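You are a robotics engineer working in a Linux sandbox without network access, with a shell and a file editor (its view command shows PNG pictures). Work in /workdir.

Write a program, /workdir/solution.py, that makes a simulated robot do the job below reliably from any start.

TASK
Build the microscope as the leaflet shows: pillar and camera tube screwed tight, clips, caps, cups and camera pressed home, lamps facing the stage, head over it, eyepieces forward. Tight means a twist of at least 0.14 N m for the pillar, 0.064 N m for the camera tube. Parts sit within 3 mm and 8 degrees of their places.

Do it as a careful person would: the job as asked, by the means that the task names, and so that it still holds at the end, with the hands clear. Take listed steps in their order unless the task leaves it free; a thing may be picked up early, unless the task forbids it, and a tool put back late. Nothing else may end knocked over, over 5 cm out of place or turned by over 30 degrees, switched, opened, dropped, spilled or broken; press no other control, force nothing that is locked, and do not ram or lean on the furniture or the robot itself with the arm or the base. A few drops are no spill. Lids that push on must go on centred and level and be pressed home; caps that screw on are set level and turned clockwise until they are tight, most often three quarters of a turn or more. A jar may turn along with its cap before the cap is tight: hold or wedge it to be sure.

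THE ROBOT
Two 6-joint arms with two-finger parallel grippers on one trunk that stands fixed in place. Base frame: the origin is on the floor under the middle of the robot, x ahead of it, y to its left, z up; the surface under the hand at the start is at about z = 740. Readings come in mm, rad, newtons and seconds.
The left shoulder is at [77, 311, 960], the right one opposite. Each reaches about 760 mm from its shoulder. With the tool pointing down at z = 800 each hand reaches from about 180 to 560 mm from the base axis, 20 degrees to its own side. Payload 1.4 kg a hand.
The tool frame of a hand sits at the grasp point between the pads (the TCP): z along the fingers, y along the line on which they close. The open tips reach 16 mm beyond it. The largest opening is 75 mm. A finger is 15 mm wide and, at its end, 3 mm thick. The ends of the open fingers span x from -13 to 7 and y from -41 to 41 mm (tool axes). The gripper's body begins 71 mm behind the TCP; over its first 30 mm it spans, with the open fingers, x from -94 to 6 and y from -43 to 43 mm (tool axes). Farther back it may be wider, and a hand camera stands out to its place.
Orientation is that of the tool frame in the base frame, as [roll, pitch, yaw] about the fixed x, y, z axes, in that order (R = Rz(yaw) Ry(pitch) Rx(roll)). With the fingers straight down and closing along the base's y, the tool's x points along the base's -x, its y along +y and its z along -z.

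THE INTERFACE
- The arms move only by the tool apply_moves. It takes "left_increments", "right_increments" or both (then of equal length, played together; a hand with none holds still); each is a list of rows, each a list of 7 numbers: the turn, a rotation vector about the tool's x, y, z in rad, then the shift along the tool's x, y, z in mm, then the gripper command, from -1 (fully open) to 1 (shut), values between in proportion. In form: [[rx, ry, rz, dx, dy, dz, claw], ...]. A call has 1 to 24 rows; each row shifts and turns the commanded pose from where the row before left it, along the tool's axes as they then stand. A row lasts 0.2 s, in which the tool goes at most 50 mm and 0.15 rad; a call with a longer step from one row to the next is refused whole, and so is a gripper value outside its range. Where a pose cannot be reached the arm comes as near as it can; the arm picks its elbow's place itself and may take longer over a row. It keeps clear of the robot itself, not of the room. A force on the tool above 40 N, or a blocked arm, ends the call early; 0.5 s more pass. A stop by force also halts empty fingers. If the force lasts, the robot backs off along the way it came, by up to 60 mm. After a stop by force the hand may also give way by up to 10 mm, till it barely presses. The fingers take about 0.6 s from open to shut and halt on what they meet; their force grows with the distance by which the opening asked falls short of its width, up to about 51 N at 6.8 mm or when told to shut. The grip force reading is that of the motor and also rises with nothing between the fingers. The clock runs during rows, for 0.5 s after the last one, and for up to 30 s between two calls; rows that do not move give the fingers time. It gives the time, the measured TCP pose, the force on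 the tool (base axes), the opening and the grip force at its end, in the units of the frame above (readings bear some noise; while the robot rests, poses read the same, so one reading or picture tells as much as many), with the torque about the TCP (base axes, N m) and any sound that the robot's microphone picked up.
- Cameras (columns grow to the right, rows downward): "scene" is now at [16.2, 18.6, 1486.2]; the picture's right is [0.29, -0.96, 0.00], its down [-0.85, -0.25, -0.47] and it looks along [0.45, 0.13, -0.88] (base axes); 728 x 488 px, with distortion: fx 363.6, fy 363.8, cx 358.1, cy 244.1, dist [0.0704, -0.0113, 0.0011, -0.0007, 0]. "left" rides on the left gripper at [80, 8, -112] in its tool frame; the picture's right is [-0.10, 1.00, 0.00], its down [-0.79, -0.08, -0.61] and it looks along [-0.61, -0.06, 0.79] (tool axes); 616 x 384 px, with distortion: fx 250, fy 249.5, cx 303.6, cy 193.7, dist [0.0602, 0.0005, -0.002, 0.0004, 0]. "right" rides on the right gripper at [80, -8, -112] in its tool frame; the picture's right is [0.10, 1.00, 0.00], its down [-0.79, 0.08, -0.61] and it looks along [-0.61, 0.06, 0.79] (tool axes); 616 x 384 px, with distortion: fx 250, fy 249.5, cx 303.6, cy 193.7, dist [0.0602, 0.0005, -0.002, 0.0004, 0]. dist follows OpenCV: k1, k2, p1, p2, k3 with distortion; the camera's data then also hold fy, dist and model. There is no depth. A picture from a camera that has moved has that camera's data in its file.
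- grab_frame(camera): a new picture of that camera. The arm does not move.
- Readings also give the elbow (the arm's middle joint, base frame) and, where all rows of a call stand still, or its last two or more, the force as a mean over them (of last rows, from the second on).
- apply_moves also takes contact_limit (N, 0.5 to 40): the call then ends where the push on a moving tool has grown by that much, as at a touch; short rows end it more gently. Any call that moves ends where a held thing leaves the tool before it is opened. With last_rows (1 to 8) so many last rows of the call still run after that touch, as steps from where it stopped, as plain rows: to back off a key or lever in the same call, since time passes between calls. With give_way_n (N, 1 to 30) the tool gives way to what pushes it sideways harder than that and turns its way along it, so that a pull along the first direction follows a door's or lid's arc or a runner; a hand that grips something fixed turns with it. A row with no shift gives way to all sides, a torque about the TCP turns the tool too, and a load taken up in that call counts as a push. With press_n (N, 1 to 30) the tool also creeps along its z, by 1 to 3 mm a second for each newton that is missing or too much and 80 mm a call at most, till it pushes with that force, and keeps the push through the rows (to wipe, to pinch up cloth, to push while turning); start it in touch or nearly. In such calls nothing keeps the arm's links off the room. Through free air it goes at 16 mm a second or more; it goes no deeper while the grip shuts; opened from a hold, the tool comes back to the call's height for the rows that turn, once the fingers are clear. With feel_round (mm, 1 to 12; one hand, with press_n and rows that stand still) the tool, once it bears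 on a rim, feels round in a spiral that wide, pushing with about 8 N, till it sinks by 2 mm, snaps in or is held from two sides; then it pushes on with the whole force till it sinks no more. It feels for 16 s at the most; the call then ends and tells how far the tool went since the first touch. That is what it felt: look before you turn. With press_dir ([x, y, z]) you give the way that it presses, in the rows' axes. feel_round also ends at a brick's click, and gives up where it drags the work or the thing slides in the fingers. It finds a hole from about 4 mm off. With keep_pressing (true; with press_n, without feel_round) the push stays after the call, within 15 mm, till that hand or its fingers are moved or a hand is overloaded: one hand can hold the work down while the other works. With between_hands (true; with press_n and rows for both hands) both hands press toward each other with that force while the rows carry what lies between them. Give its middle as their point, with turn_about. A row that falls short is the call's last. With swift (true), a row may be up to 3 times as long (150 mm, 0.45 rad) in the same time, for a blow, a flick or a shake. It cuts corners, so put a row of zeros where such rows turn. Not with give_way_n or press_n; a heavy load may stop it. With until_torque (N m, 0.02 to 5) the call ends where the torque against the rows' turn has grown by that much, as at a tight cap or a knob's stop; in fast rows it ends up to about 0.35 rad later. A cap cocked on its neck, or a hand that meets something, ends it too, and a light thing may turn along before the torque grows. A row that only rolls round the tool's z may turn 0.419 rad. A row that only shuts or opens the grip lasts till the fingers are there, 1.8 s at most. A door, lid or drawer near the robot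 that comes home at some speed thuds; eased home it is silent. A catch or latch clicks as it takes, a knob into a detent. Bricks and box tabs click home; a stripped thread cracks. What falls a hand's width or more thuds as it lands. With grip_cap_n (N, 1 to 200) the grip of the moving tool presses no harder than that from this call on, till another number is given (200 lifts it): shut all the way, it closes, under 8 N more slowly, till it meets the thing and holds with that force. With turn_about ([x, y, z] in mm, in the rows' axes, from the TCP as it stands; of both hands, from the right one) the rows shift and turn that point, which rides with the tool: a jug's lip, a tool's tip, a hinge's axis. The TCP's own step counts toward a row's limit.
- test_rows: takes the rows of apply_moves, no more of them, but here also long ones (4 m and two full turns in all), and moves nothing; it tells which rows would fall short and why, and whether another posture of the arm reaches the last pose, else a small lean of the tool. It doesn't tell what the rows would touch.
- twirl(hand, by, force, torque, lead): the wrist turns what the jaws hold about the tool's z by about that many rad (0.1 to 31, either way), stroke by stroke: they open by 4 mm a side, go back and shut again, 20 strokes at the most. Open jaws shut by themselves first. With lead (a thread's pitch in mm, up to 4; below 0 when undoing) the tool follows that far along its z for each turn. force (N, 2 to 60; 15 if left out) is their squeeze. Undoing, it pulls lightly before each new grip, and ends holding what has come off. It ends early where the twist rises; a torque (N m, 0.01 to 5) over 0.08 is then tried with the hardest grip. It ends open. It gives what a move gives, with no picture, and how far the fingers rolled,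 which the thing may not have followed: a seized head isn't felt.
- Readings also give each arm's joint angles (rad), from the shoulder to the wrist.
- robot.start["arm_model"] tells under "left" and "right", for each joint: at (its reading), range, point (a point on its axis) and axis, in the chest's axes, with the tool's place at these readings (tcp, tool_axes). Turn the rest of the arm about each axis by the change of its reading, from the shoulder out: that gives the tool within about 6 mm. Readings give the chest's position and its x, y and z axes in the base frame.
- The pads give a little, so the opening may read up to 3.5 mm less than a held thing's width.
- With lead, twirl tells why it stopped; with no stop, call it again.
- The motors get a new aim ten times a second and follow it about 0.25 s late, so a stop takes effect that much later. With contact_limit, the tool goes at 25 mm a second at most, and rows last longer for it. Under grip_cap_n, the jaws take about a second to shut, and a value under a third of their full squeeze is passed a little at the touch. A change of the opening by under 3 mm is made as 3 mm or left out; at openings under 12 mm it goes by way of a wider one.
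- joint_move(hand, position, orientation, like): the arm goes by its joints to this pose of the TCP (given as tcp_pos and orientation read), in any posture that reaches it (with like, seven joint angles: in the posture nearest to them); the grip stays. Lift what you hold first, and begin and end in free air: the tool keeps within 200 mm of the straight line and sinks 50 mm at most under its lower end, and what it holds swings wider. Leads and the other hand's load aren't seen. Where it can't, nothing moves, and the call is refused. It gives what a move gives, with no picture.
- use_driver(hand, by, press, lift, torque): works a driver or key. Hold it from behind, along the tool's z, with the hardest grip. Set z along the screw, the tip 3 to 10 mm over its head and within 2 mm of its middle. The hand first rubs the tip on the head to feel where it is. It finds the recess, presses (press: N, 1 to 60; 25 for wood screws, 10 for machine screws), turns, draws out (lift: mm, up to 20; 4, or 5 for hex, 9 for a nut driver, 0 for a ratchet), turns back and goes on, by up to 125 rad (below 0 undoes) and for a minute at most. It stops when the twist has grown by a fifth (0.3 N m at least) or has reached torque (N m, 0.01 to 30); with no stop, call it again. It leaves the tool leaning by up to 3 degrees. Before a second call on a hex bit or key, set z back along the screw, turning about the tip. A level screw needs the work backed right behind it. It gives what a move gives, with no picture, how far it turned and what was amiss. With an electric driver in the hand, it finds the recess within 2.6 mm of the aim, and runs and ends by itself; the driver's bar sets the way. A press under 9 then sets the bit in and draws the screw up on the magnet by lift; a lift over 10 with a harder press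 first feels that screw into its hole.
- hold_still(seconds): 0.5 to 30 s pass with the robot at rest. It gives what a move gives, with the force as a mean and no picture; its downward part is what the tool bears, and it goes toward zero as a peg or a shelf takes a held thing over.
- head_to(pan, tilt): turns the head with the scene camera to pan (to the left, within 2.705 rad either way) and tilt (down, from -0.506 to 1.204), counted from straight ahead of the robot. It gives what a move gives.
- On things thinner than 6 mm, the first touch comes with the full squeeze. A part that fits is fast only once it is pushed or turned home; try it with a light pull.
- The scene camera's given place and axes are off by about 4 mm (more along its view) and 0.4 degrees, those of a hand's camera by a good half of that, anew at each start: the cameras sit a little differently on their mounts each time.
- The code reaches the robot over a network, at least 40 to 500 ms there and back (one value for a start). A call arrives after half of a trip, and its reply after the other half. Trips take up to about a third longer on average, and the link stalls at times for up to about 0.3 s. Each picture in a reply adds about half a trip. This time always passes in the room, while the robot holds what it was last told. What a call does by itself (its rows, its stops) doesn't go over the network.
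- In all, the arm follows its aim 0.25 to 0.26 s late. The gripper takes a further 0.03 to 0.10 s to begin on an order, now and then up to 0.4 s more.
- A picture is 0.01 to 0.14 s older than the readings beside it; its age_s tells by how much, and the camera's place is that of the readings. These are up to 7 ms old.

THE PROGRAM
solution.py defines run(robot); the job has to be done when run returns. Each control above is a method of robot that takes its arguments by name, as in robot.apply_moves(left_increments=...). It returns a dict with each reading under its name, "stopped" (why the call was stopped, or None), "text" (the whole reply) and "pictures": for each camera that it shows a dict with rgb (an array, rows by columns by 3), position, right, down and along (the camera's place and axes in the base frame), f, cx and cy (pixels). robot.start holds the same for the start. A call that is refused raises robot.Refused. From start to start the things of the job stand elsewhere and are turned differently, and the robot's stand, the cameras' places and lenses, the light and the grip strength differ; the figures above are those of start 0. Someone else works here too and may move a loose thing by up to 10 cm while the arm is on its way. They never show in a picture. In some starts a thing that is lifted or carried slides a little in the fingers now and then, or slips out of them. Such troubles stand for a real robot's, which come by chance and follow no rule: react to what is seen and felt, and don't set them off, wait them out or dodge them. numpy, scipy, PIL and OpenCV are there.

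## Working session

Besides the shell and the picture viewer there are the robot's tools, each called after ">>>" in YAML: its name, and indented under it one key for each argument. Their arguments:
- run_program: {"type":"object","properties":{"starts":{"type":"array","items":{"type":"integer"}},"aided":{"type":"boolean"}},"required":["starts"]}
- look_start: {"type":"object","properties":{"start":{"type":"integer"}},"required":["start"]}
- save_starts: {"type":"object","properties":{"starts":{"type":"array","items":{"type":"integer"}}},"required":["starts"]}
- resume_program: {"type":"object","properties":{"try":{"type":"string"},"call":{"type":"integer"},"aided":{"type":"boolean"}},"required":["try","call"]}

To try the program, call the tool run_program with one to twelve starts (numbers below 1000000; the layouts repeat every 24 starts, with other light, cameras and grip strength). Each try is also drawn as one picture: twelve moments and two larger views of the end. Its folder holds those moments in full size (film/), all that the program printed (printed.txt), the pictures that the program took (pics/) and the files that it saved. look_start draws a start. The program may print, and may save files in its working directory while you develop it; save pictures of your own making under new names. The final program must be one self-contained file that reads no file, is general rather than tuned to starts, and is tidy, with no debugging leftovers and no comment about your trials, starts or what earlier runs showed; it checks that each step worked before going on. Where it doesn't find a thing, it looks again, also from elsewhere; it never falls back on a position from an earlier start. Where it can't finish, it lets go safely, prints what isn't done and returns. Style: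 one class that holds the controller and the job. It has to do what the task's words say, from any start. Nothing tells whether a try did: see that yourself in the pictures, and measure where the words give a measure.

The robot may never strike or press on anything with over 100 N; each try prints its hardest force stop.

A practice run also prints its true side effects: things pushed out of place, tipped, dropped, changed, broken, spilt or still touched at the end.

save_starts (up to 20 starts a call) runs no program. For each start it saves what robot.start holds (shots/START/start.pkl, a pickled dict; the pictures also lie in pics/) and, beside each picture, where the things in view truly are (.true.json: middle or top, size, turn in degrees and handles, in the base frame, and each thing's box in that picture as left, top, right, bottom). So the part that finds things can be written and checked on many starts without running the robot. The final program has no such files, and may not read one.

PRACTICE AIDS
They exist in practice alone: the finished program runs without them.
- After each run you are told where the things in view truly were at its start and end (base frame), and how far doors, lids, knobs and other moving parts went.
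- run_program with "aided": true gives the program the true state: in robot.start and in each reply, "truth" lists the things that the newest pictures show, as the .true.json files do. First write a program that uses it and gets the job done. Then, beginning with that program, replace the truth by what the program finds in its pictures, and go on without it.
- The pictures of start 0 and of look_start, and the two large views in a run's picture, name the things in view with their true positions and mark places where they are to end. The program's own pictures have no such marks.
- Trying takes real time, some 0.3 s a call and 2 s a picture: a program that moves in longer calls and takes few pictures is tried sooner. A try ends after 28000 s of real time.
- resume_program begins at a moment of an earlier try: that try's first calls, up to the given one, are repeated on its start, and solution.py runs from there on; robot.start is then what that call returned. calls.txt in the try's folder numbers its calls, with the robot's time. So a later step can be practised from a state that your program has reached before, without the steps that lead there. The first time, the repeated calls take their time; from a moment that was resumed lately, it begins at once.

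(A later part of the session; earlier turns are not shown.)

View /workdir/tmp/a.png

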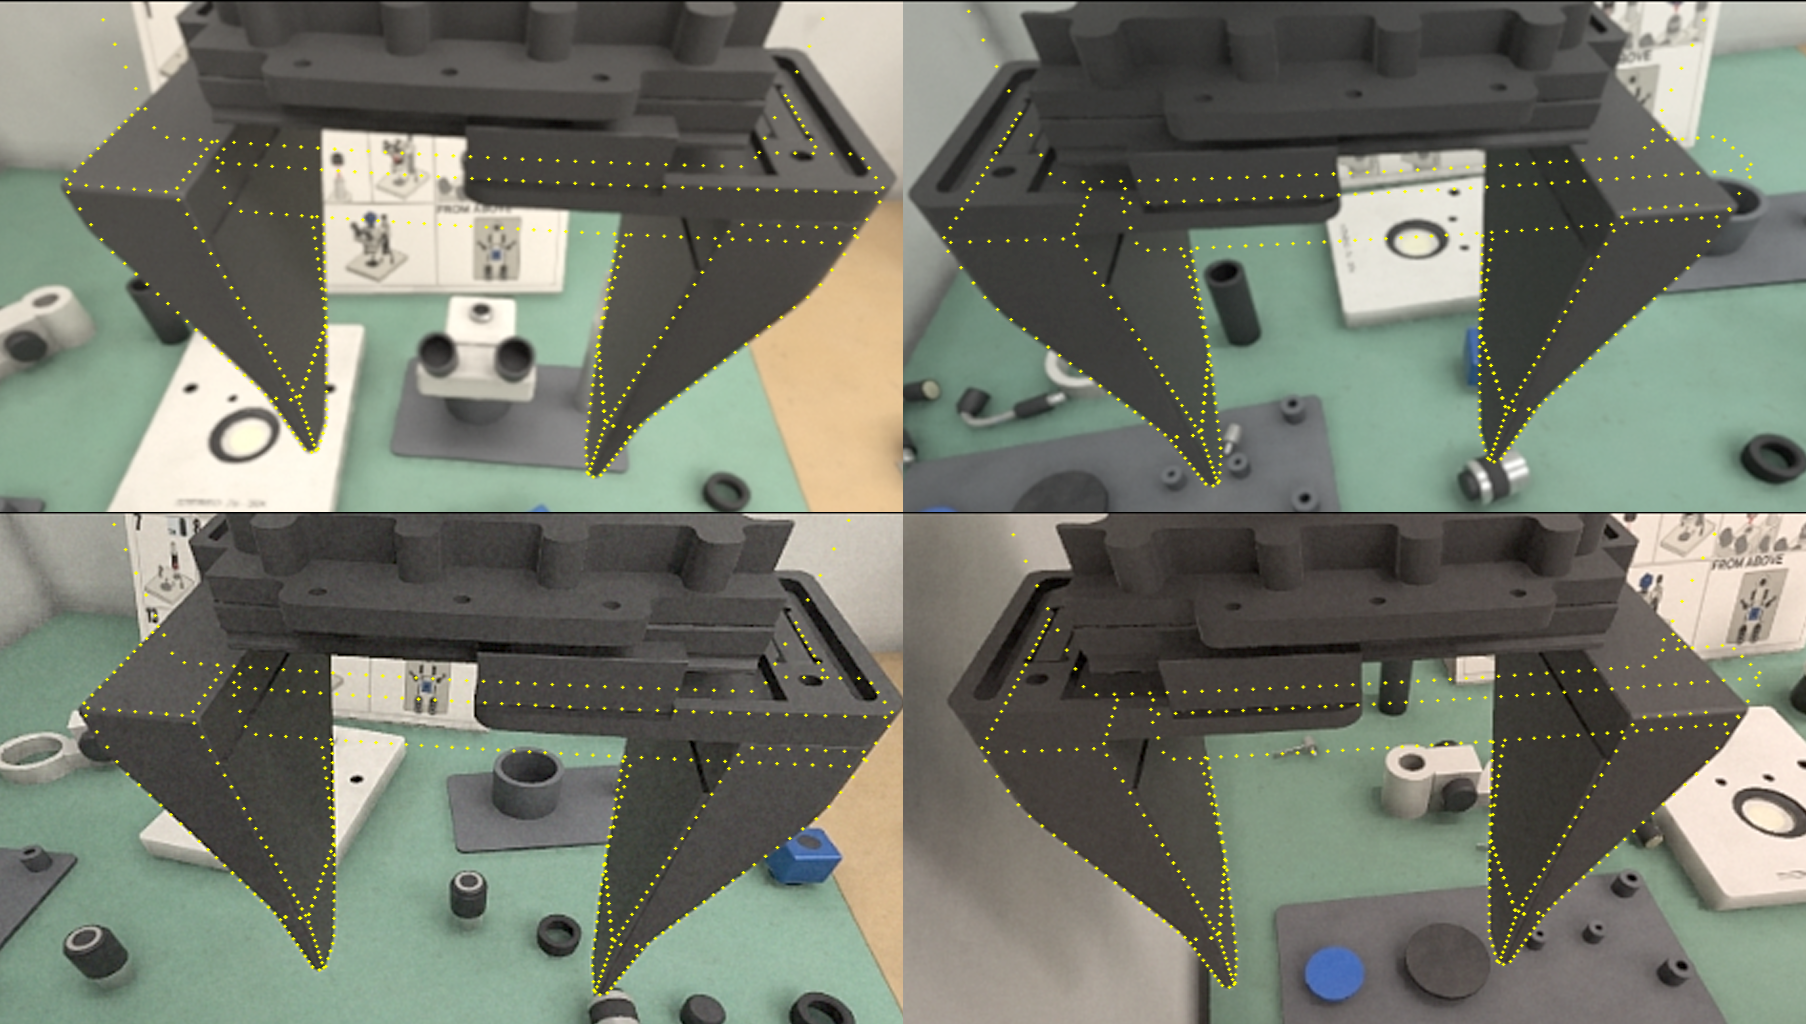

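```bash
cd /workdir && ls src dev tmp runs && wc -l src/* && cat src/a_geometry.py src/b_shapes.py
```

```text
dev:
__pycache__
ba.py
crops.py
ctl.py
geo.py
lib.py
models.py
mont.py
t1.py
t10.py
t11.py
t12.py
t2.py
t3.py
t4.py
t5.py
t6.py
t7.py
t8.py
t9.py
v.py

runs:
003_start2
004_start2
005_start2
006_start0
006_start2
007_start11
007_start23
007_start9
008_start2
008_start23

src:
a_geometry.py
b_shapes.py
d_picture.py
e_kinematics.py

tmp:
_all.py
a.png
allcams.pkl
b.png
basecams.pkl
basecams2.pkl
c.png
cams7.pkl
fit1.pkl
fithead.pkl
   97 src/a_geometry.py
  151 src/b_shapes.py
  143 src/d_picture.py
   90 src/e_kinematics.py
  481 total
import math

import cv2
import numpy as np
from scipy.spatial import ConvexHull
from scipy.spatial.transform import Rotation

X, Y, Z = np.eye(3)
DEG = math.pi / 180


# ---------------------------------------------------------------- rigid motions (mm, rad)

def unit(v):
    v = np.asarray(v, float)
    return v / np.maximum(np.linalg.norm(v, axis=-1, keepdims=True), 1e-12)


def cross(a, b):
    a, b = np.asarray(a), np.asarray(b)
    return a[..., [1, 2, 0]] * b[..., [2, 0, 1]] - a[..., [2, 0, 1]] * b[..., [1, 2, 0]]


def rot(vector):
    return cv2.Rodrigues(np.array(vector, float))[0]


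def rotvec(matrix):
    r = matrix[:3, :3]
    v = np.array([r[2, 1] - r[1, 2], r[0, 2] - r[2, 0], r[1, 0] - r[0, 1]]) / 2
    sine, cosine = math.sqrt(v @ v), (r[0, 0] + r[1, 1] + r[2, 2] - 1) / 2
    if cosine < -0.99:
        return Rotation.from_matrix(r).as_rotvec()
    return v * (math.atan2(sine, cosine) / sine) if sine > 1e-12 else v


def frame(place=(0, 0, 0), axes=None):
    pose = np.eye(4)
    pose[:3, 3] = place
    if axes is not None:
        pose[:3, :3] = axes
    return pose


def inverse(pose):
    return frame(-pose[:3, :3].T @ pose[:3, 3], pose[:3, :3].T)


def apply(pose, points):
    return np.asarray(points, float) @ pose[:3, :3].T + pose[:3, 3]


def shifted(pose, by):
    return frame(pose[:3, 3] + by, pose[:3, :3])


def turned(pose, vector, about):
    r = rot(vector)
    return frame(about + r @ (pose[:3, 3] - about), r @ pose[:3, :3])


def nudged(pose, step):
    """The pose shifted by step[:3] and turned in place by step[3:], both in the outer frame's axes."""
    return frame(pose[:3, 3] + step[:3], rot(step[3:]) @ pose[:3, :3])


def difference(pose, other):
    """The step that nudges other onto pose."""
    return np.concatenate([pose[:3, 3] - other[:3, 3], rotvec(pose[:3, :3] @ other[:3, :3].T)])


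def lever(arm):
    """Maps a step at one point to the same motion at a point that lies by arm from it."""
    m = np.eye(6)
    m[:3, 3:] = [[0, arm[2], -arm[1]], [-arm[2], 0, arm[0]], [arm[1], -arm[0], 0]]
    return m


def swing(a, b):
    """The shortest turn from direction a to direction b, as a rotation vector."""
    axis = cross(unit(a), unit(b))
    return unit(axis) * math.atan2(np.linalg.norm(axis), unit(a) @ unit(b))


def angle(a, b):
    return math.acos(min(1.0, max(-1.0, unit(a) @ unit(b))))


def square(axes):
    u, _, v = np.linalg.svd(axes)
    return u @ v


def wrap(a):
    return (a + math.pi) % (2 * math.pi) - math.pi


# ---------------------------------------------------------------- shapes made of turned and flat-sided pieces

MAT, WHITE, BLACK, METAL, BLUE, TRAY, CREAM, HAND, NOTHING = range(9)
COLOURS = np.array([[100, 148, 122], [210, 212, 206], [48, 49, 50], [160, 165, 162], [45, 92, 175],
                    [88, 90, 100], [215, 220, 180], [52, 55, 54], [130, 140, 135]], float)


def lathe(profile, at=(0, 0, 0), axis=Z):
    """A turned piece: (radius, height, material up to the next point) round its section."""
    return "lathe", np.array(profile, float), np.array(at, float), unit(axis)


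def rod(start, end, radius, material):
    length = np.linalg.norm(np.subtract(end, start))
    section = [(0, 0), (radius, 0), (radius, length), (0, length)]
    return lathe([(r, z, material) for r, z in section], start, np.subtract(end, start))


def solid(corners, material, rounding=0.0):
    return "solid", np.array(corners, float), material, rounding


def block(low, high, material, rounding=0.0, pose=None):
    corners = [(x, y, z) for x in (low[0] + rounding, high[0] - rounding) for y in (low[1] + rounding, high[1] - rounding)
               for z in (low[2] + rounding, high[2] - rounding)]
    return solid(corners if pose is None else apply(pose, corners), material, rounding)


class Shape:
    """Gives a thing's outlines as seen from any point, and what rays meet on it."""

    def __init__(self, *pieces, bores=(), spacing=2.5):
        self.bores = bores
        cones, self.solids, rims, flanks, ridges, cloud = [], [], [], [], [], []
        for piece in pieces:
            if piece[0] == "lathe":
                self._add_lathe(*piece[1:], spacing, cones, rims, flanks, cloud)
            else:
                self._add_solid(*piece[1:], spacing, ridges, cloud)
        self.cones = np.array(cones).reshape(-1, 11)
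        self.rims = np.concatenate(rims) if rims else np.zeros((0, 6))
        self.flanks = np.concatenate(flanks) if flanks else np.zeros((0, 8))
        self.ridges = np.concatenate(ridges) if ridges else np.zeros((0, 13))
        self.cloud = np.concatenate(cloud)
        self.low, self.high = self.cloud.min(0), self.cloud.max(0)
        self.middle = (self.low + self.high) / 2
        self.radius = np.linalg.norm(self.cloud - self.middle, axis=1).max() + 1

    @staticmethod
    def _add_lathe(profile, at, axis, spacing, cones, rims, flanks, cloud):
        u = unit(cross(axis, X if abs(axis[0]) < 0.9 else Y))
        v = cross(axis, u)

        def ring(radius, height, step):
            a = np.linspace(0, 2 * math.pi, int(np.clip(2 * math.pi * radius / step, 12, 72)), endpoint=False)[:, None]
            return at + height * axis + radius * (np.cos(a) * u + np.sin(a) * v), np.cos(a) * v - np.sin(a) * u

        for radius, height, _ in profile:
            if radius > 0:
                rims.append(np.hstack(ring(radius, height, spacing)))
        for (r0, z0, material), (r1, z1, _) in zip(profile, profile[1:]):
            cones.append([*at, *axis, r0, z0, r1, z1, material])
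            for f in np.linspace(0, 1, int(math.hypot(r1 - r0, z1 - z0) / 6) + 2):
                cloud.append(ring(r0 + f * (r1 - r0), z0 + f * (z1 - z0), 6)[0])
            if abs(z1 - z0) > 1.4:
                count = max(1, int(abs(z1 - z0) / spacing))
                f = (np.arange(count)[:, None] + 0.5) / count
                flanks.append(np.hstack([at + (z0 + f * (z1 - z0)) * axis, np.tile(axis, (count, 1)),
                                         r0 + f * (r1 - r0), np.full((count, 1), (r1 - r0) / (z1 - z0))]))

    def _add_solid(self, corners, material, rounding, spacing, ridges, cloud):
        hull = ConvexHull(corners)
        planes = np.unique(hull.equations.round(5), axis=0)
        planes[:, 3] -= 0.7 * rounding
        self.solids.append((planes, material))
        found = []
        for i, near in enumerate(hull.neighbors):
            for j in near[near > i]:
                n0, n1 = hull.equations[i, :3], hull.equations[j, :3]
                if n0 @ n1 < 0.9999:
                    found.append((tuple(np.intersect1d(hull.simplices[i], hull.simplices[j])), n0, n1))
        for ends, n0, n1 in sorted(found, key=lambda edge: edge[0]):
            a, b = corners[list(ends)]
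            count = int(np.clip(np.linalg.norm(b - a) / spacing, 1, 48))
            points = a + (np.arange(count)[:, None] + 0.5) / count * (b - a)
            ridges.append(np.hstack([points, np.tile([*unit(b - a), *n0, *n1, rounding], (count, 1))]))
            cloud.append(np.vstack([a, points[::2], b]) + rounding * unit(n0 + n1))

    def outline(self, eye):
        """Points on the edges that an eye may see, their directions, and which of them exist for this eye."""
        middle, axis, radius, slope = self.flanks[:, :3], self.flanks[:, 3:6], self.flanks[:, 6:7], self.flanks[:, 7:8]
        up = ((eye - middle) * axis).sum(1, keepdims=True)
        out = eye - middle - up * axis
        cosine = (radius + slope * up) / np.maximum(np.linalg.norm(out, axis=1, keepdims=True), 1e-6)
        sine = np.sqrt(np.maximum(1 - cosine ** 2, 0))
        sides = [cosine * unit(out) + way * sine * cross(axis, unit(out)) for way in (1, -1)]
        point, along, n0, n1 = (self.ridges[:, i:i + 3] for i in (0, 3, 6, 9))
        normal = unit(cross(along, point - eye))
        normal *= np.sign((normal * (n0 + n1)).sum(1, keepdims=True))
        grazed = (((eye - point) * n0).sum(1) > 0) != (((eye - point) * n1).sum(1) > 0)
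        normal[~grazed] = unit(n0 + n1)[~grazed]
        points = [self.rims[:, :3], *(middle + radius * side for side in sides), point + self.ridges[:, 12:] * normal]
        directions = [self.rims[:, 3:], *(unit(axis + slope * side) for side in sides), along]
        exists = [np.ones(len(self.rims), bool), sine[:, 0] > 0, sine[:, 0] > 0, grazed | (self.ridges[:, 12] == 0)]
        return np.concatenate(points), np.concatenate(directions), np.concatenate(exists)

    def cast(self, eye, rays):
        """How far each unit ray from the eye goes to this shape, and the material it meets."""
        depth, material = np.full(len(rays), np.inf), np.full(len(rays), NOTHING)
        gap = self.middle - eye
        ahead = rays @ gap
        near = np.flatnonzero((gap @ gap - ahead ** 2 < self.radius ** 2) & (ahead > -self.radius))
        if not len(near):
            return depth, material
        rays, hits, kinds = rays[near], [], []
        with np.errstate(all="ignore"):
            if len(self.cones):
                start, axis = eye - self.cones[:, :3], self.cones[:, 3:6]
                r0, z0, r1, z1, kind = self.cones[:, 6:].T
                height, climb = (start * axis).sum(1), rays @ axis.T
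                a, b, c = 1 - climb ** 2, rays @ start.T - height * climb, (start ** 2).sum(1) - height ** 2
                flat = np.abs(z1 - z0) < 1e-2
                t = (z0[flat] - height[flat]) / climb[:, flat]
                off = (a[:, flat] * t + 2 * b[:, flat]) * t + c[flat]
                hits.append(np.where((t > 0) & ((off - r0[flat] ** 2) * (off - r1[flat] ** 2) <= 0), t, np.inf))
                kinds.append(kind[flat])
                r0, z0, r1, z1, height, climb = r0[~flat], z0[~flat], r1[~flat], z1[~flat], height[~flat], climb[:, ~flat]
                slope = (r1 - r0) / (z1 - z0)
                wide, widen = r0 + slope * (height - z0), slope * climb
                a, b, c = a[:, ~flat] - widen ** 2, b[:, ~flat] - wide * widen, c[~flat] - wide ** 2
                root = np.sqrt(b * b - a * c)
                for t in ((-b - root) / a, (-b + root) / a):
                    z = height + t * climb
                    hits.append(np.where((t > 0) & ((z - z0) * (z - z1) <= 0), t, np.inf))
                    kinds.append(kind[~flat])
            for planes, kind in self.solids:
                closing = rays @ planes[:, :3].T
                t = -(planes[:, :3] @ eye + planes[:, 3]) / closing
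                enter = np.where(closing < 0, t, -np.inf).max(1)
                met = (enter > 0) & (enter < np.where(closing >= 0, t, np.inf).min(1))
                for x, y, radius in self.bores:
                    met &= np.hypot(eye[0] + enter * rays[:, 0] - x, eye[1] + enter * rays[:, 1] - y) > radius
                hits.append(np.where(met, enter, np.inf)[:, None])
                kinds.append([kind])
        hits = np.hstack(hits)
        first = hits.argmin(1)
        depth[near] = hits[np.arange(len(near)), first]
        material[near] = np.concatenate(kinds)[first]
        return depth, material
```

```bash
cd /workdir && cat src/d_picture.py src/e_kinematics.py
```

```text
# ---------------------------------------------------------------- pictures and the edges in them

TABLE = 740.0
PLAIN_RAYS = {}


class Picture:
    """One picture with its lens, and the camera's pose as the robot reads it."""

    def __init__(self, data):
        self.rgb = np.asarray(data["rgb"])
        self.height, self.width = self.rgb.shape[:2]
        self.lens = np.array([[data["f"], 0, data["cx"]], [0, data["fy"], data["cy"]], [0, 0, 1.0]])
        self.distortion = np.array(data["dist"], float)
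        self.read = frame(data["position"], square(np.column_stack([data["right"], data["down"], data["along"]])))
        self.smooth = cv2.GaussianBlur(self.rgb.astype(np.float32), (0, 0), 0.7)

    def project(self, points):
        """Pixels of points given in the camera's frame."""
        depth = np.maximum(points[..., 2], 1e-3)
        x, y = np.clip(points[..., 0] / depth, -2.2, 2.2), np.clip(points[..., 1] / depth, -2.2, 2.2)
        k1, k2, p1, p2, _ = self.distortion
        r2 = x * x + y * y
        scale = 1 + (k1 + k2 * np.minimum(r2, 3.5)) * np.minimum(r2, 3.5)
        return np.stack([self.lens[0, 0] * (x * scale + 2 * p1 * x * y + p2 * (r2 + 2 * x * x)) + self.lens[0, 2],
                         self.lens[1, 1] * (y * scale + p1 * (r2 + 2 * y * y) + 2 * p2 * x * y) + self.lens[1, 2]], -1)

    def rays(self, pixels):
        """Unit rays through pixels, in the camera's frame."""
        flat = cv2.undistortPointsIter(np.asarray(pixels, float).reshape(-1, 1, 2), self.lens, self.distortion,
                                       None, None, (cv2.TERM_CRITERIA_COUNT, 12, 0)).reshape(-1, 2)
        return unit(np.column_stack([flat, np.ones(len(flat))]))

    def contains(self, pixels, margin=0):
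        return ((pixels[..., 0] >= margin) & (pixels[..., 0] <= self.width - 1 - margin)
                & (pixels[..., 1] >= margin) & (pixels[..., 1] <= self.height - 1 - margin))

    def sample(self, pixels, image=None):
        pixels = np.asarray(pixels, np.float32)
        return cv2.remap(self.smooth if image is None else image, pixels[..., 0], pixels[..., 1], cv2.INTER_LINEAR,
                         borderMode=cv2.BORDER_REPLICATE)


def cast(scene, camera, rays):
    """Depth, material and owner (index into the scene, -1 for the table) along rays of a camera."""
    rays = rays @ camera[:3, :3].T
    depth = np.where(rays[:, 2] < -1e-3, (TABLE - 6 - camera[2, 3]) / np.minimum(rays[:, 2], -1e-3), 1e5)
    material, owner = np.where(depth < 1500, MAT, NOTHING), np.full(len(rays), -1)
    for index, (shape, pose) in enumerate(scene):
        far, kind = shape.cast((camera[:3, 3] - pose[:3, 3]) @ pose[:3, :3], rays @ pose[:3, :3])
        nearer = far < depth
        depth[nearer], material[nearer], owner[nearer] = far[nearer], kind[nearer], index
    return depth, material, owner


class Edges:
    """The visible edges of one thing of a scene, and the picture's contrast across each of them."""

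    STEP = 0.5

    def __init__(self, picture, camera, scene, index, reach, most=420):
        shape, pose = scene[index]
        self.picture, self.reach = picture, reach
        seen = inverse(camera) @ pose
        points, directions, exists = shape.outline(inverse(seen)[:3, 3])
        inside = apply(seen, points)
        pixels = picture.project(inside)
        tangents = picture.project(inside + 0.2 * directions @ seen[:3, :3].T) - pixels
        sight = np.linalg.norm(tangents, axis=1) * inside[:, 2] / (0.2 * picture.lens[0, 0])
        ids = np.flatnonzero(exists & (inside[:, 2] > 20) & picture.contains(pixels, 3) & (sight > 0.25))
        ids = ids[np.linspace(0, len(ids) - 1, min(len(ids), 3 * most)).astype(int)]
        self.count = 0
        if not len(ids):
            return
        far = np.linalg.norm(inside[ids], axis=1)
        ids = ids[cast(scene, camera, inside[ids] / far[:, None])[0] > far - 1.2]
        if not len(ids):
            return
        normals = unit(tangents[ids])[:, ::-1] * [1, -1]
        far = np.linalg.norm(inside[ids], axis=1)
        beside = np.concatenate([pixels[ids] + way * normals for way in (-1.6, -0.3, 0.3, 1.6)])
        depth, material, owner = (v.reshape(4, -1) for v in cast(scene, camera, picture.rays(beside)))
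        sharp = (material[1] != material[2]) | (np.abs(depth[1] - depth[2]) > 6)
        sharp |= (material[0] != material[3]) & (ids >= len(points) - len(shape.ridges))
        thin = (material[0] == material[3]) & (material[1] != material[2])
        before, after = np.where(thin, material[1], material[0]), np.where(thin, material[2], material[3])
        contrast = COLOURS[after] - COLOURS[before]
        hidden = ((owner != index) & (owner >= 0) & (depth < far - 2)).any(0)
        keep = sharp & ~hidden & (owner == index).any(0) & (np.linalg.norm(contrast, axis=1) > 45)
        keep = np.flatnonzero(keep)
        keep = keep[np.linspace(0, len(keep) - 1, min(len(keep), most)).astype(int)]
        self.ids, self.count = ids[keep], len(keep)
        if not self.count:
            return
        self.points, self.pixels, self.normals = points[self.ids], pixels[self.ids], normals[keep]
        self.shiny = ((before == METAL) | (after == METAL))[keep] & ((before != BLACK) & (after != BLACK))[keep]
        self.weight = np.where(self.shiny, 0.5, 1.0)
        self._measure(contrast[keep], before[keep], after[keep])

    def _measure(self, contrast, before, after):
        self.offsets = np.arange(-self.reach, self.reach + 0.01, self.STEP)
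        steps = np.arange(-self.reach - 1, self.reach + 1.01, self.STEP)
        line = self.pixels[:, None] + steps[None, :, None] * self.normals[:, None]
        sideways = self.normals[:, None, ::-1] * [0.8, -0.8]
        colours = (self.picture.sample(line + sideways) + self.picture.sample(line - sideways)) / 2
        change = colours[:, 4:] - colours[:, :-4]
        level = (colours[:, 4:] + colours[:, :-4]).mean(2) / 2
        response = np.einsum("nsc,nc->ns", change, unit(contrast))
        grey = change.sum(2) / math.sqrt(3)
        green = (change @ [-0.75, 0.65, 0.1]) * ((after == MAT).astype(float) - (before == MAT))[:, None]
        on_mat = ((after == MAT) | (before == MAT))[:, None]
        shiny = np.where(on_mat, np.maximum(2.0 * green + 0.45 * np.abs(grey), 0), 0.8 * np.abs(grey))
        response = np.where(self.shiny[:, None], shiny, response) * self.picture.contains(line[:, 2:-2])
        clearness = np.maximum(response, 0) / (0.25 * level + 25)
        self.strength = np.clip((clearness - 0.1) / 0.45, 0, 1)
        left, middle, right = response[:, :-2], response[:, 1:-1], response[:, 2:]
        peak = (middle > left) & (middle >= right)
        self.peaks = self.offsets[1:-1] + self.STEP * np.clip((right - left) / np.maximum(
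            2 * (2 * middle - left - right), 1e-9), -0.5, 0.5)
        self.belief = peak * self.strength[:, 1:-1] * (0.6 + 0.4 * np.minimum(clearness[:, 1:-1] / 2, 1))

    def score(self, moves):
        """How well the edges fit when each is moved along its normal; one row of moves per guess."""
        columns = np.rint((moves + self.reach) / self.STEP).astype(int)
        found = self.strength[np.arange(self.count), np.clip(columns, 0, len(self.offsets) - 1)]
        return (found * (np.abs(moves) <= self.reach)) @ self.weight / self.weight.sum()

    def match(self, moves, spread):
        """For each edge, where the picture has it and how sure that is, given that it is expected at moves."""
        likely = self.belief * np.exp(-0.5 * ((self.peaks - moves[:, None]) / spread) ** 2)
        total = likely.sum(1)
        return (likely * self.peaks).sum(1) / np.maximum(total, 1e-9), self.weight * total / (total + 0.15)

    def motion(self, camera, pose):
        """Where the edges lie along their normals for these poses, and how that changes with a step of the thing."""
        world = apply(pose, self.points)
        inside = (world - camera[:3, 3]) @ camera[:3, :3]
        pixels = self.picture.project(inside)
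        slopes = np.stack([((self.picture.project(inside + 0.05 * axis) - pixels) * self.normals).sum(1) / 0.05
                           for axis in (X, Y, Z)], 1) @ camera[:3, :3].T
        return ((pixels - self.pixels) * self.normals).sum(1), np.hstack([slopes, cross(world - pose[:3, 3], slopes)])




# ---------------------------------------------------------------- the arms' build

SIDE = {"left": 1, "right": -1}
UPPER_ARM, FOREARM, WRIST, REACH = 264.0, np.array([-60.0, 0, 245.0]), 74.0, np.array([44.0, 0, 166.3])
JOINT_LOW = np.array([-2.5, -1.53, 0.035, -1.535, -1.535, -2.059])
JOINT_HIGH = np.array([2.5, 2.05, 3.05, 1.535, 1.535, 2.059])
MASSES = np.array([1.2, 0.9, 0.45, 0.4, 0.75])


def spin(axis, angles):
    """Rotation matrices about coordinate axis 0, 1 or 2, for any array of angles."""
    angles = np.asarray(angles, float)
    m = np.zeros(angles.shape + (3, 3))
    i, j = (axis + 1) % 3, (axis + 2) % 3
    m[..., axis, axis] = 1
    m[..., i, i] = m[..., j, j] = np.cos(angles)
    m[..., j, i] = np.sin(angles)
    m[..., i, j] = -m[..., j, i]
    return m


def frames(places, axes):
    poses = np.zeros(np.broadcast_shapes(np.shape(places)[:-1], np.shape(axes)[:-2]) + (4, 4))
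    poses[..., :3, :3], poses[..., :3, 3], poses[..., 3, 3] = axes, places, 1
    return poses


def shoulder(hand):
    return np.array([60.0, 300.0 * SIDE[hand], 960.0])


def skeleton(hand, joints):
    """The tool's pose, and a point on each joint's axis with that axis; for any array of postures."""
    a = np.asarray(joints, float)
    foot = spin(2, a[..., 0])
    upper, fore, wrist = (foot @ spin(1, a[..., 1:n].sum(-1)) for n in (2, 3, 4))
    tool = wrist @ spin(0, a[..., 4]) @ spin(2, a[..., 5])
    steps = [shoulder(hand) + 0 * foot[..., 0], 20 * foot[..., 0], UPPER_ARM * upper[..., 2], fore @ FOREARM,
             WRIST * wrist[..., 2], 0 * foot[..., 0]]
    points = np.cumsum(np.stack(steps, -2), -2)
    axes = np.stack([foot[..., 2], foot[..., 1], foot[..., 1], foot[..., 1], wrist[..., 0], tool[..., 2]], -2)
    return frames(points[..., 5, :] + tool @ REACH, tool), points, axes


def forward(hand, joints):
    return skeleton(hand, joints)[0]


def backward(hand, poses):
    """The elbow-up posture for any array of tool poses; out of reach, the elbow's angle leaves its range."""
    axes = poses[..., :3, :3]
    w = poses[..., :3, 3] - axes @ REACH - shoulder(hand)
    yaw = np.arctan2(w[..., 1], w[..., 0])
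    r = spin(2, -yaw) @ axes
    pitch = (np.arctan2(r[..., 0, 2], r[..., 2, 2]) + math.pi / 2) % (2 * math.pi) - math.pi / 2
    out, up = np.hypot(w[..., 0], w[..., 1]) - 20 - WRIST * np.sin(pitch), w[..., 2] - WRIST * np.cos(pitch)
    fore = np.linalg.norm(FOREARM)
    cosine = (out ** 2 + up ** 2 - UPPER_ARM ** 2 - fore ** 2) / (2 * UPPER_ARM * fore)
    bend = np.arccos(np.clip(cosine, -1, 1))
    lift = np.arctan2(out, up) - np.arctan2(fore * np.sin(bend), UPPER_ARM + fore * np.cos(bend))
    elbow = bend - math.atan2(FOREARM[0], FOREARM[2])
    return np.stack([yaw, lift, elbow - 3 * np.maximum(cosine - 1, 0), pitch - lift - elbow,
                     -np.arcsin(np.clip(r[..., 1, 2], -1, 1)), np.arctan2(r[..., 1, 0], r[..., 1, 1])], -1)


def slack(joints):
    """How far a posture is from the nearest joint limit or from a stretched elbow."""
    room = np.minimum(joints - JOINT_LOW, JOINT_HIGH - joints)
    room[..., 2] = np.minimum(room[..., 2], (joints[..., 2] - 0.5) / 2)
    return room.min(-1)


def jacobian(hand, joints, point=None):
    """The step of the tool, taken at a point, for a turn of each joint."""
    tool, points, axes = skeleton(hand, joints)
    return np.vstack([cross(axes, (tool[:3, 3] if point is None else point) - points).T, axes.T])


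def burden(hand, joints):
    """The torque in N m that the arm's own weight puts on each joint."""
    tool, points, axes = skeleton(hand, joints)
    middles = np.vstack([(points[1:4] + points[2:5]) / 2, points[5], apply(tool, [-30, 0, -90])])
    return np.array([axes[j] @ cross(middles - points[j], -9.81e-3 * MASSES[:, None] * Z)[max(j - 1, 0):].sum(0)
                     for j in range(6)])


def tool_pose(reply, hand):
    return frame(reply[hand + "_tcp_pos"], Rotation.from_euler("xyz", reply[hand + "_orientation"]).as_matrix())
```

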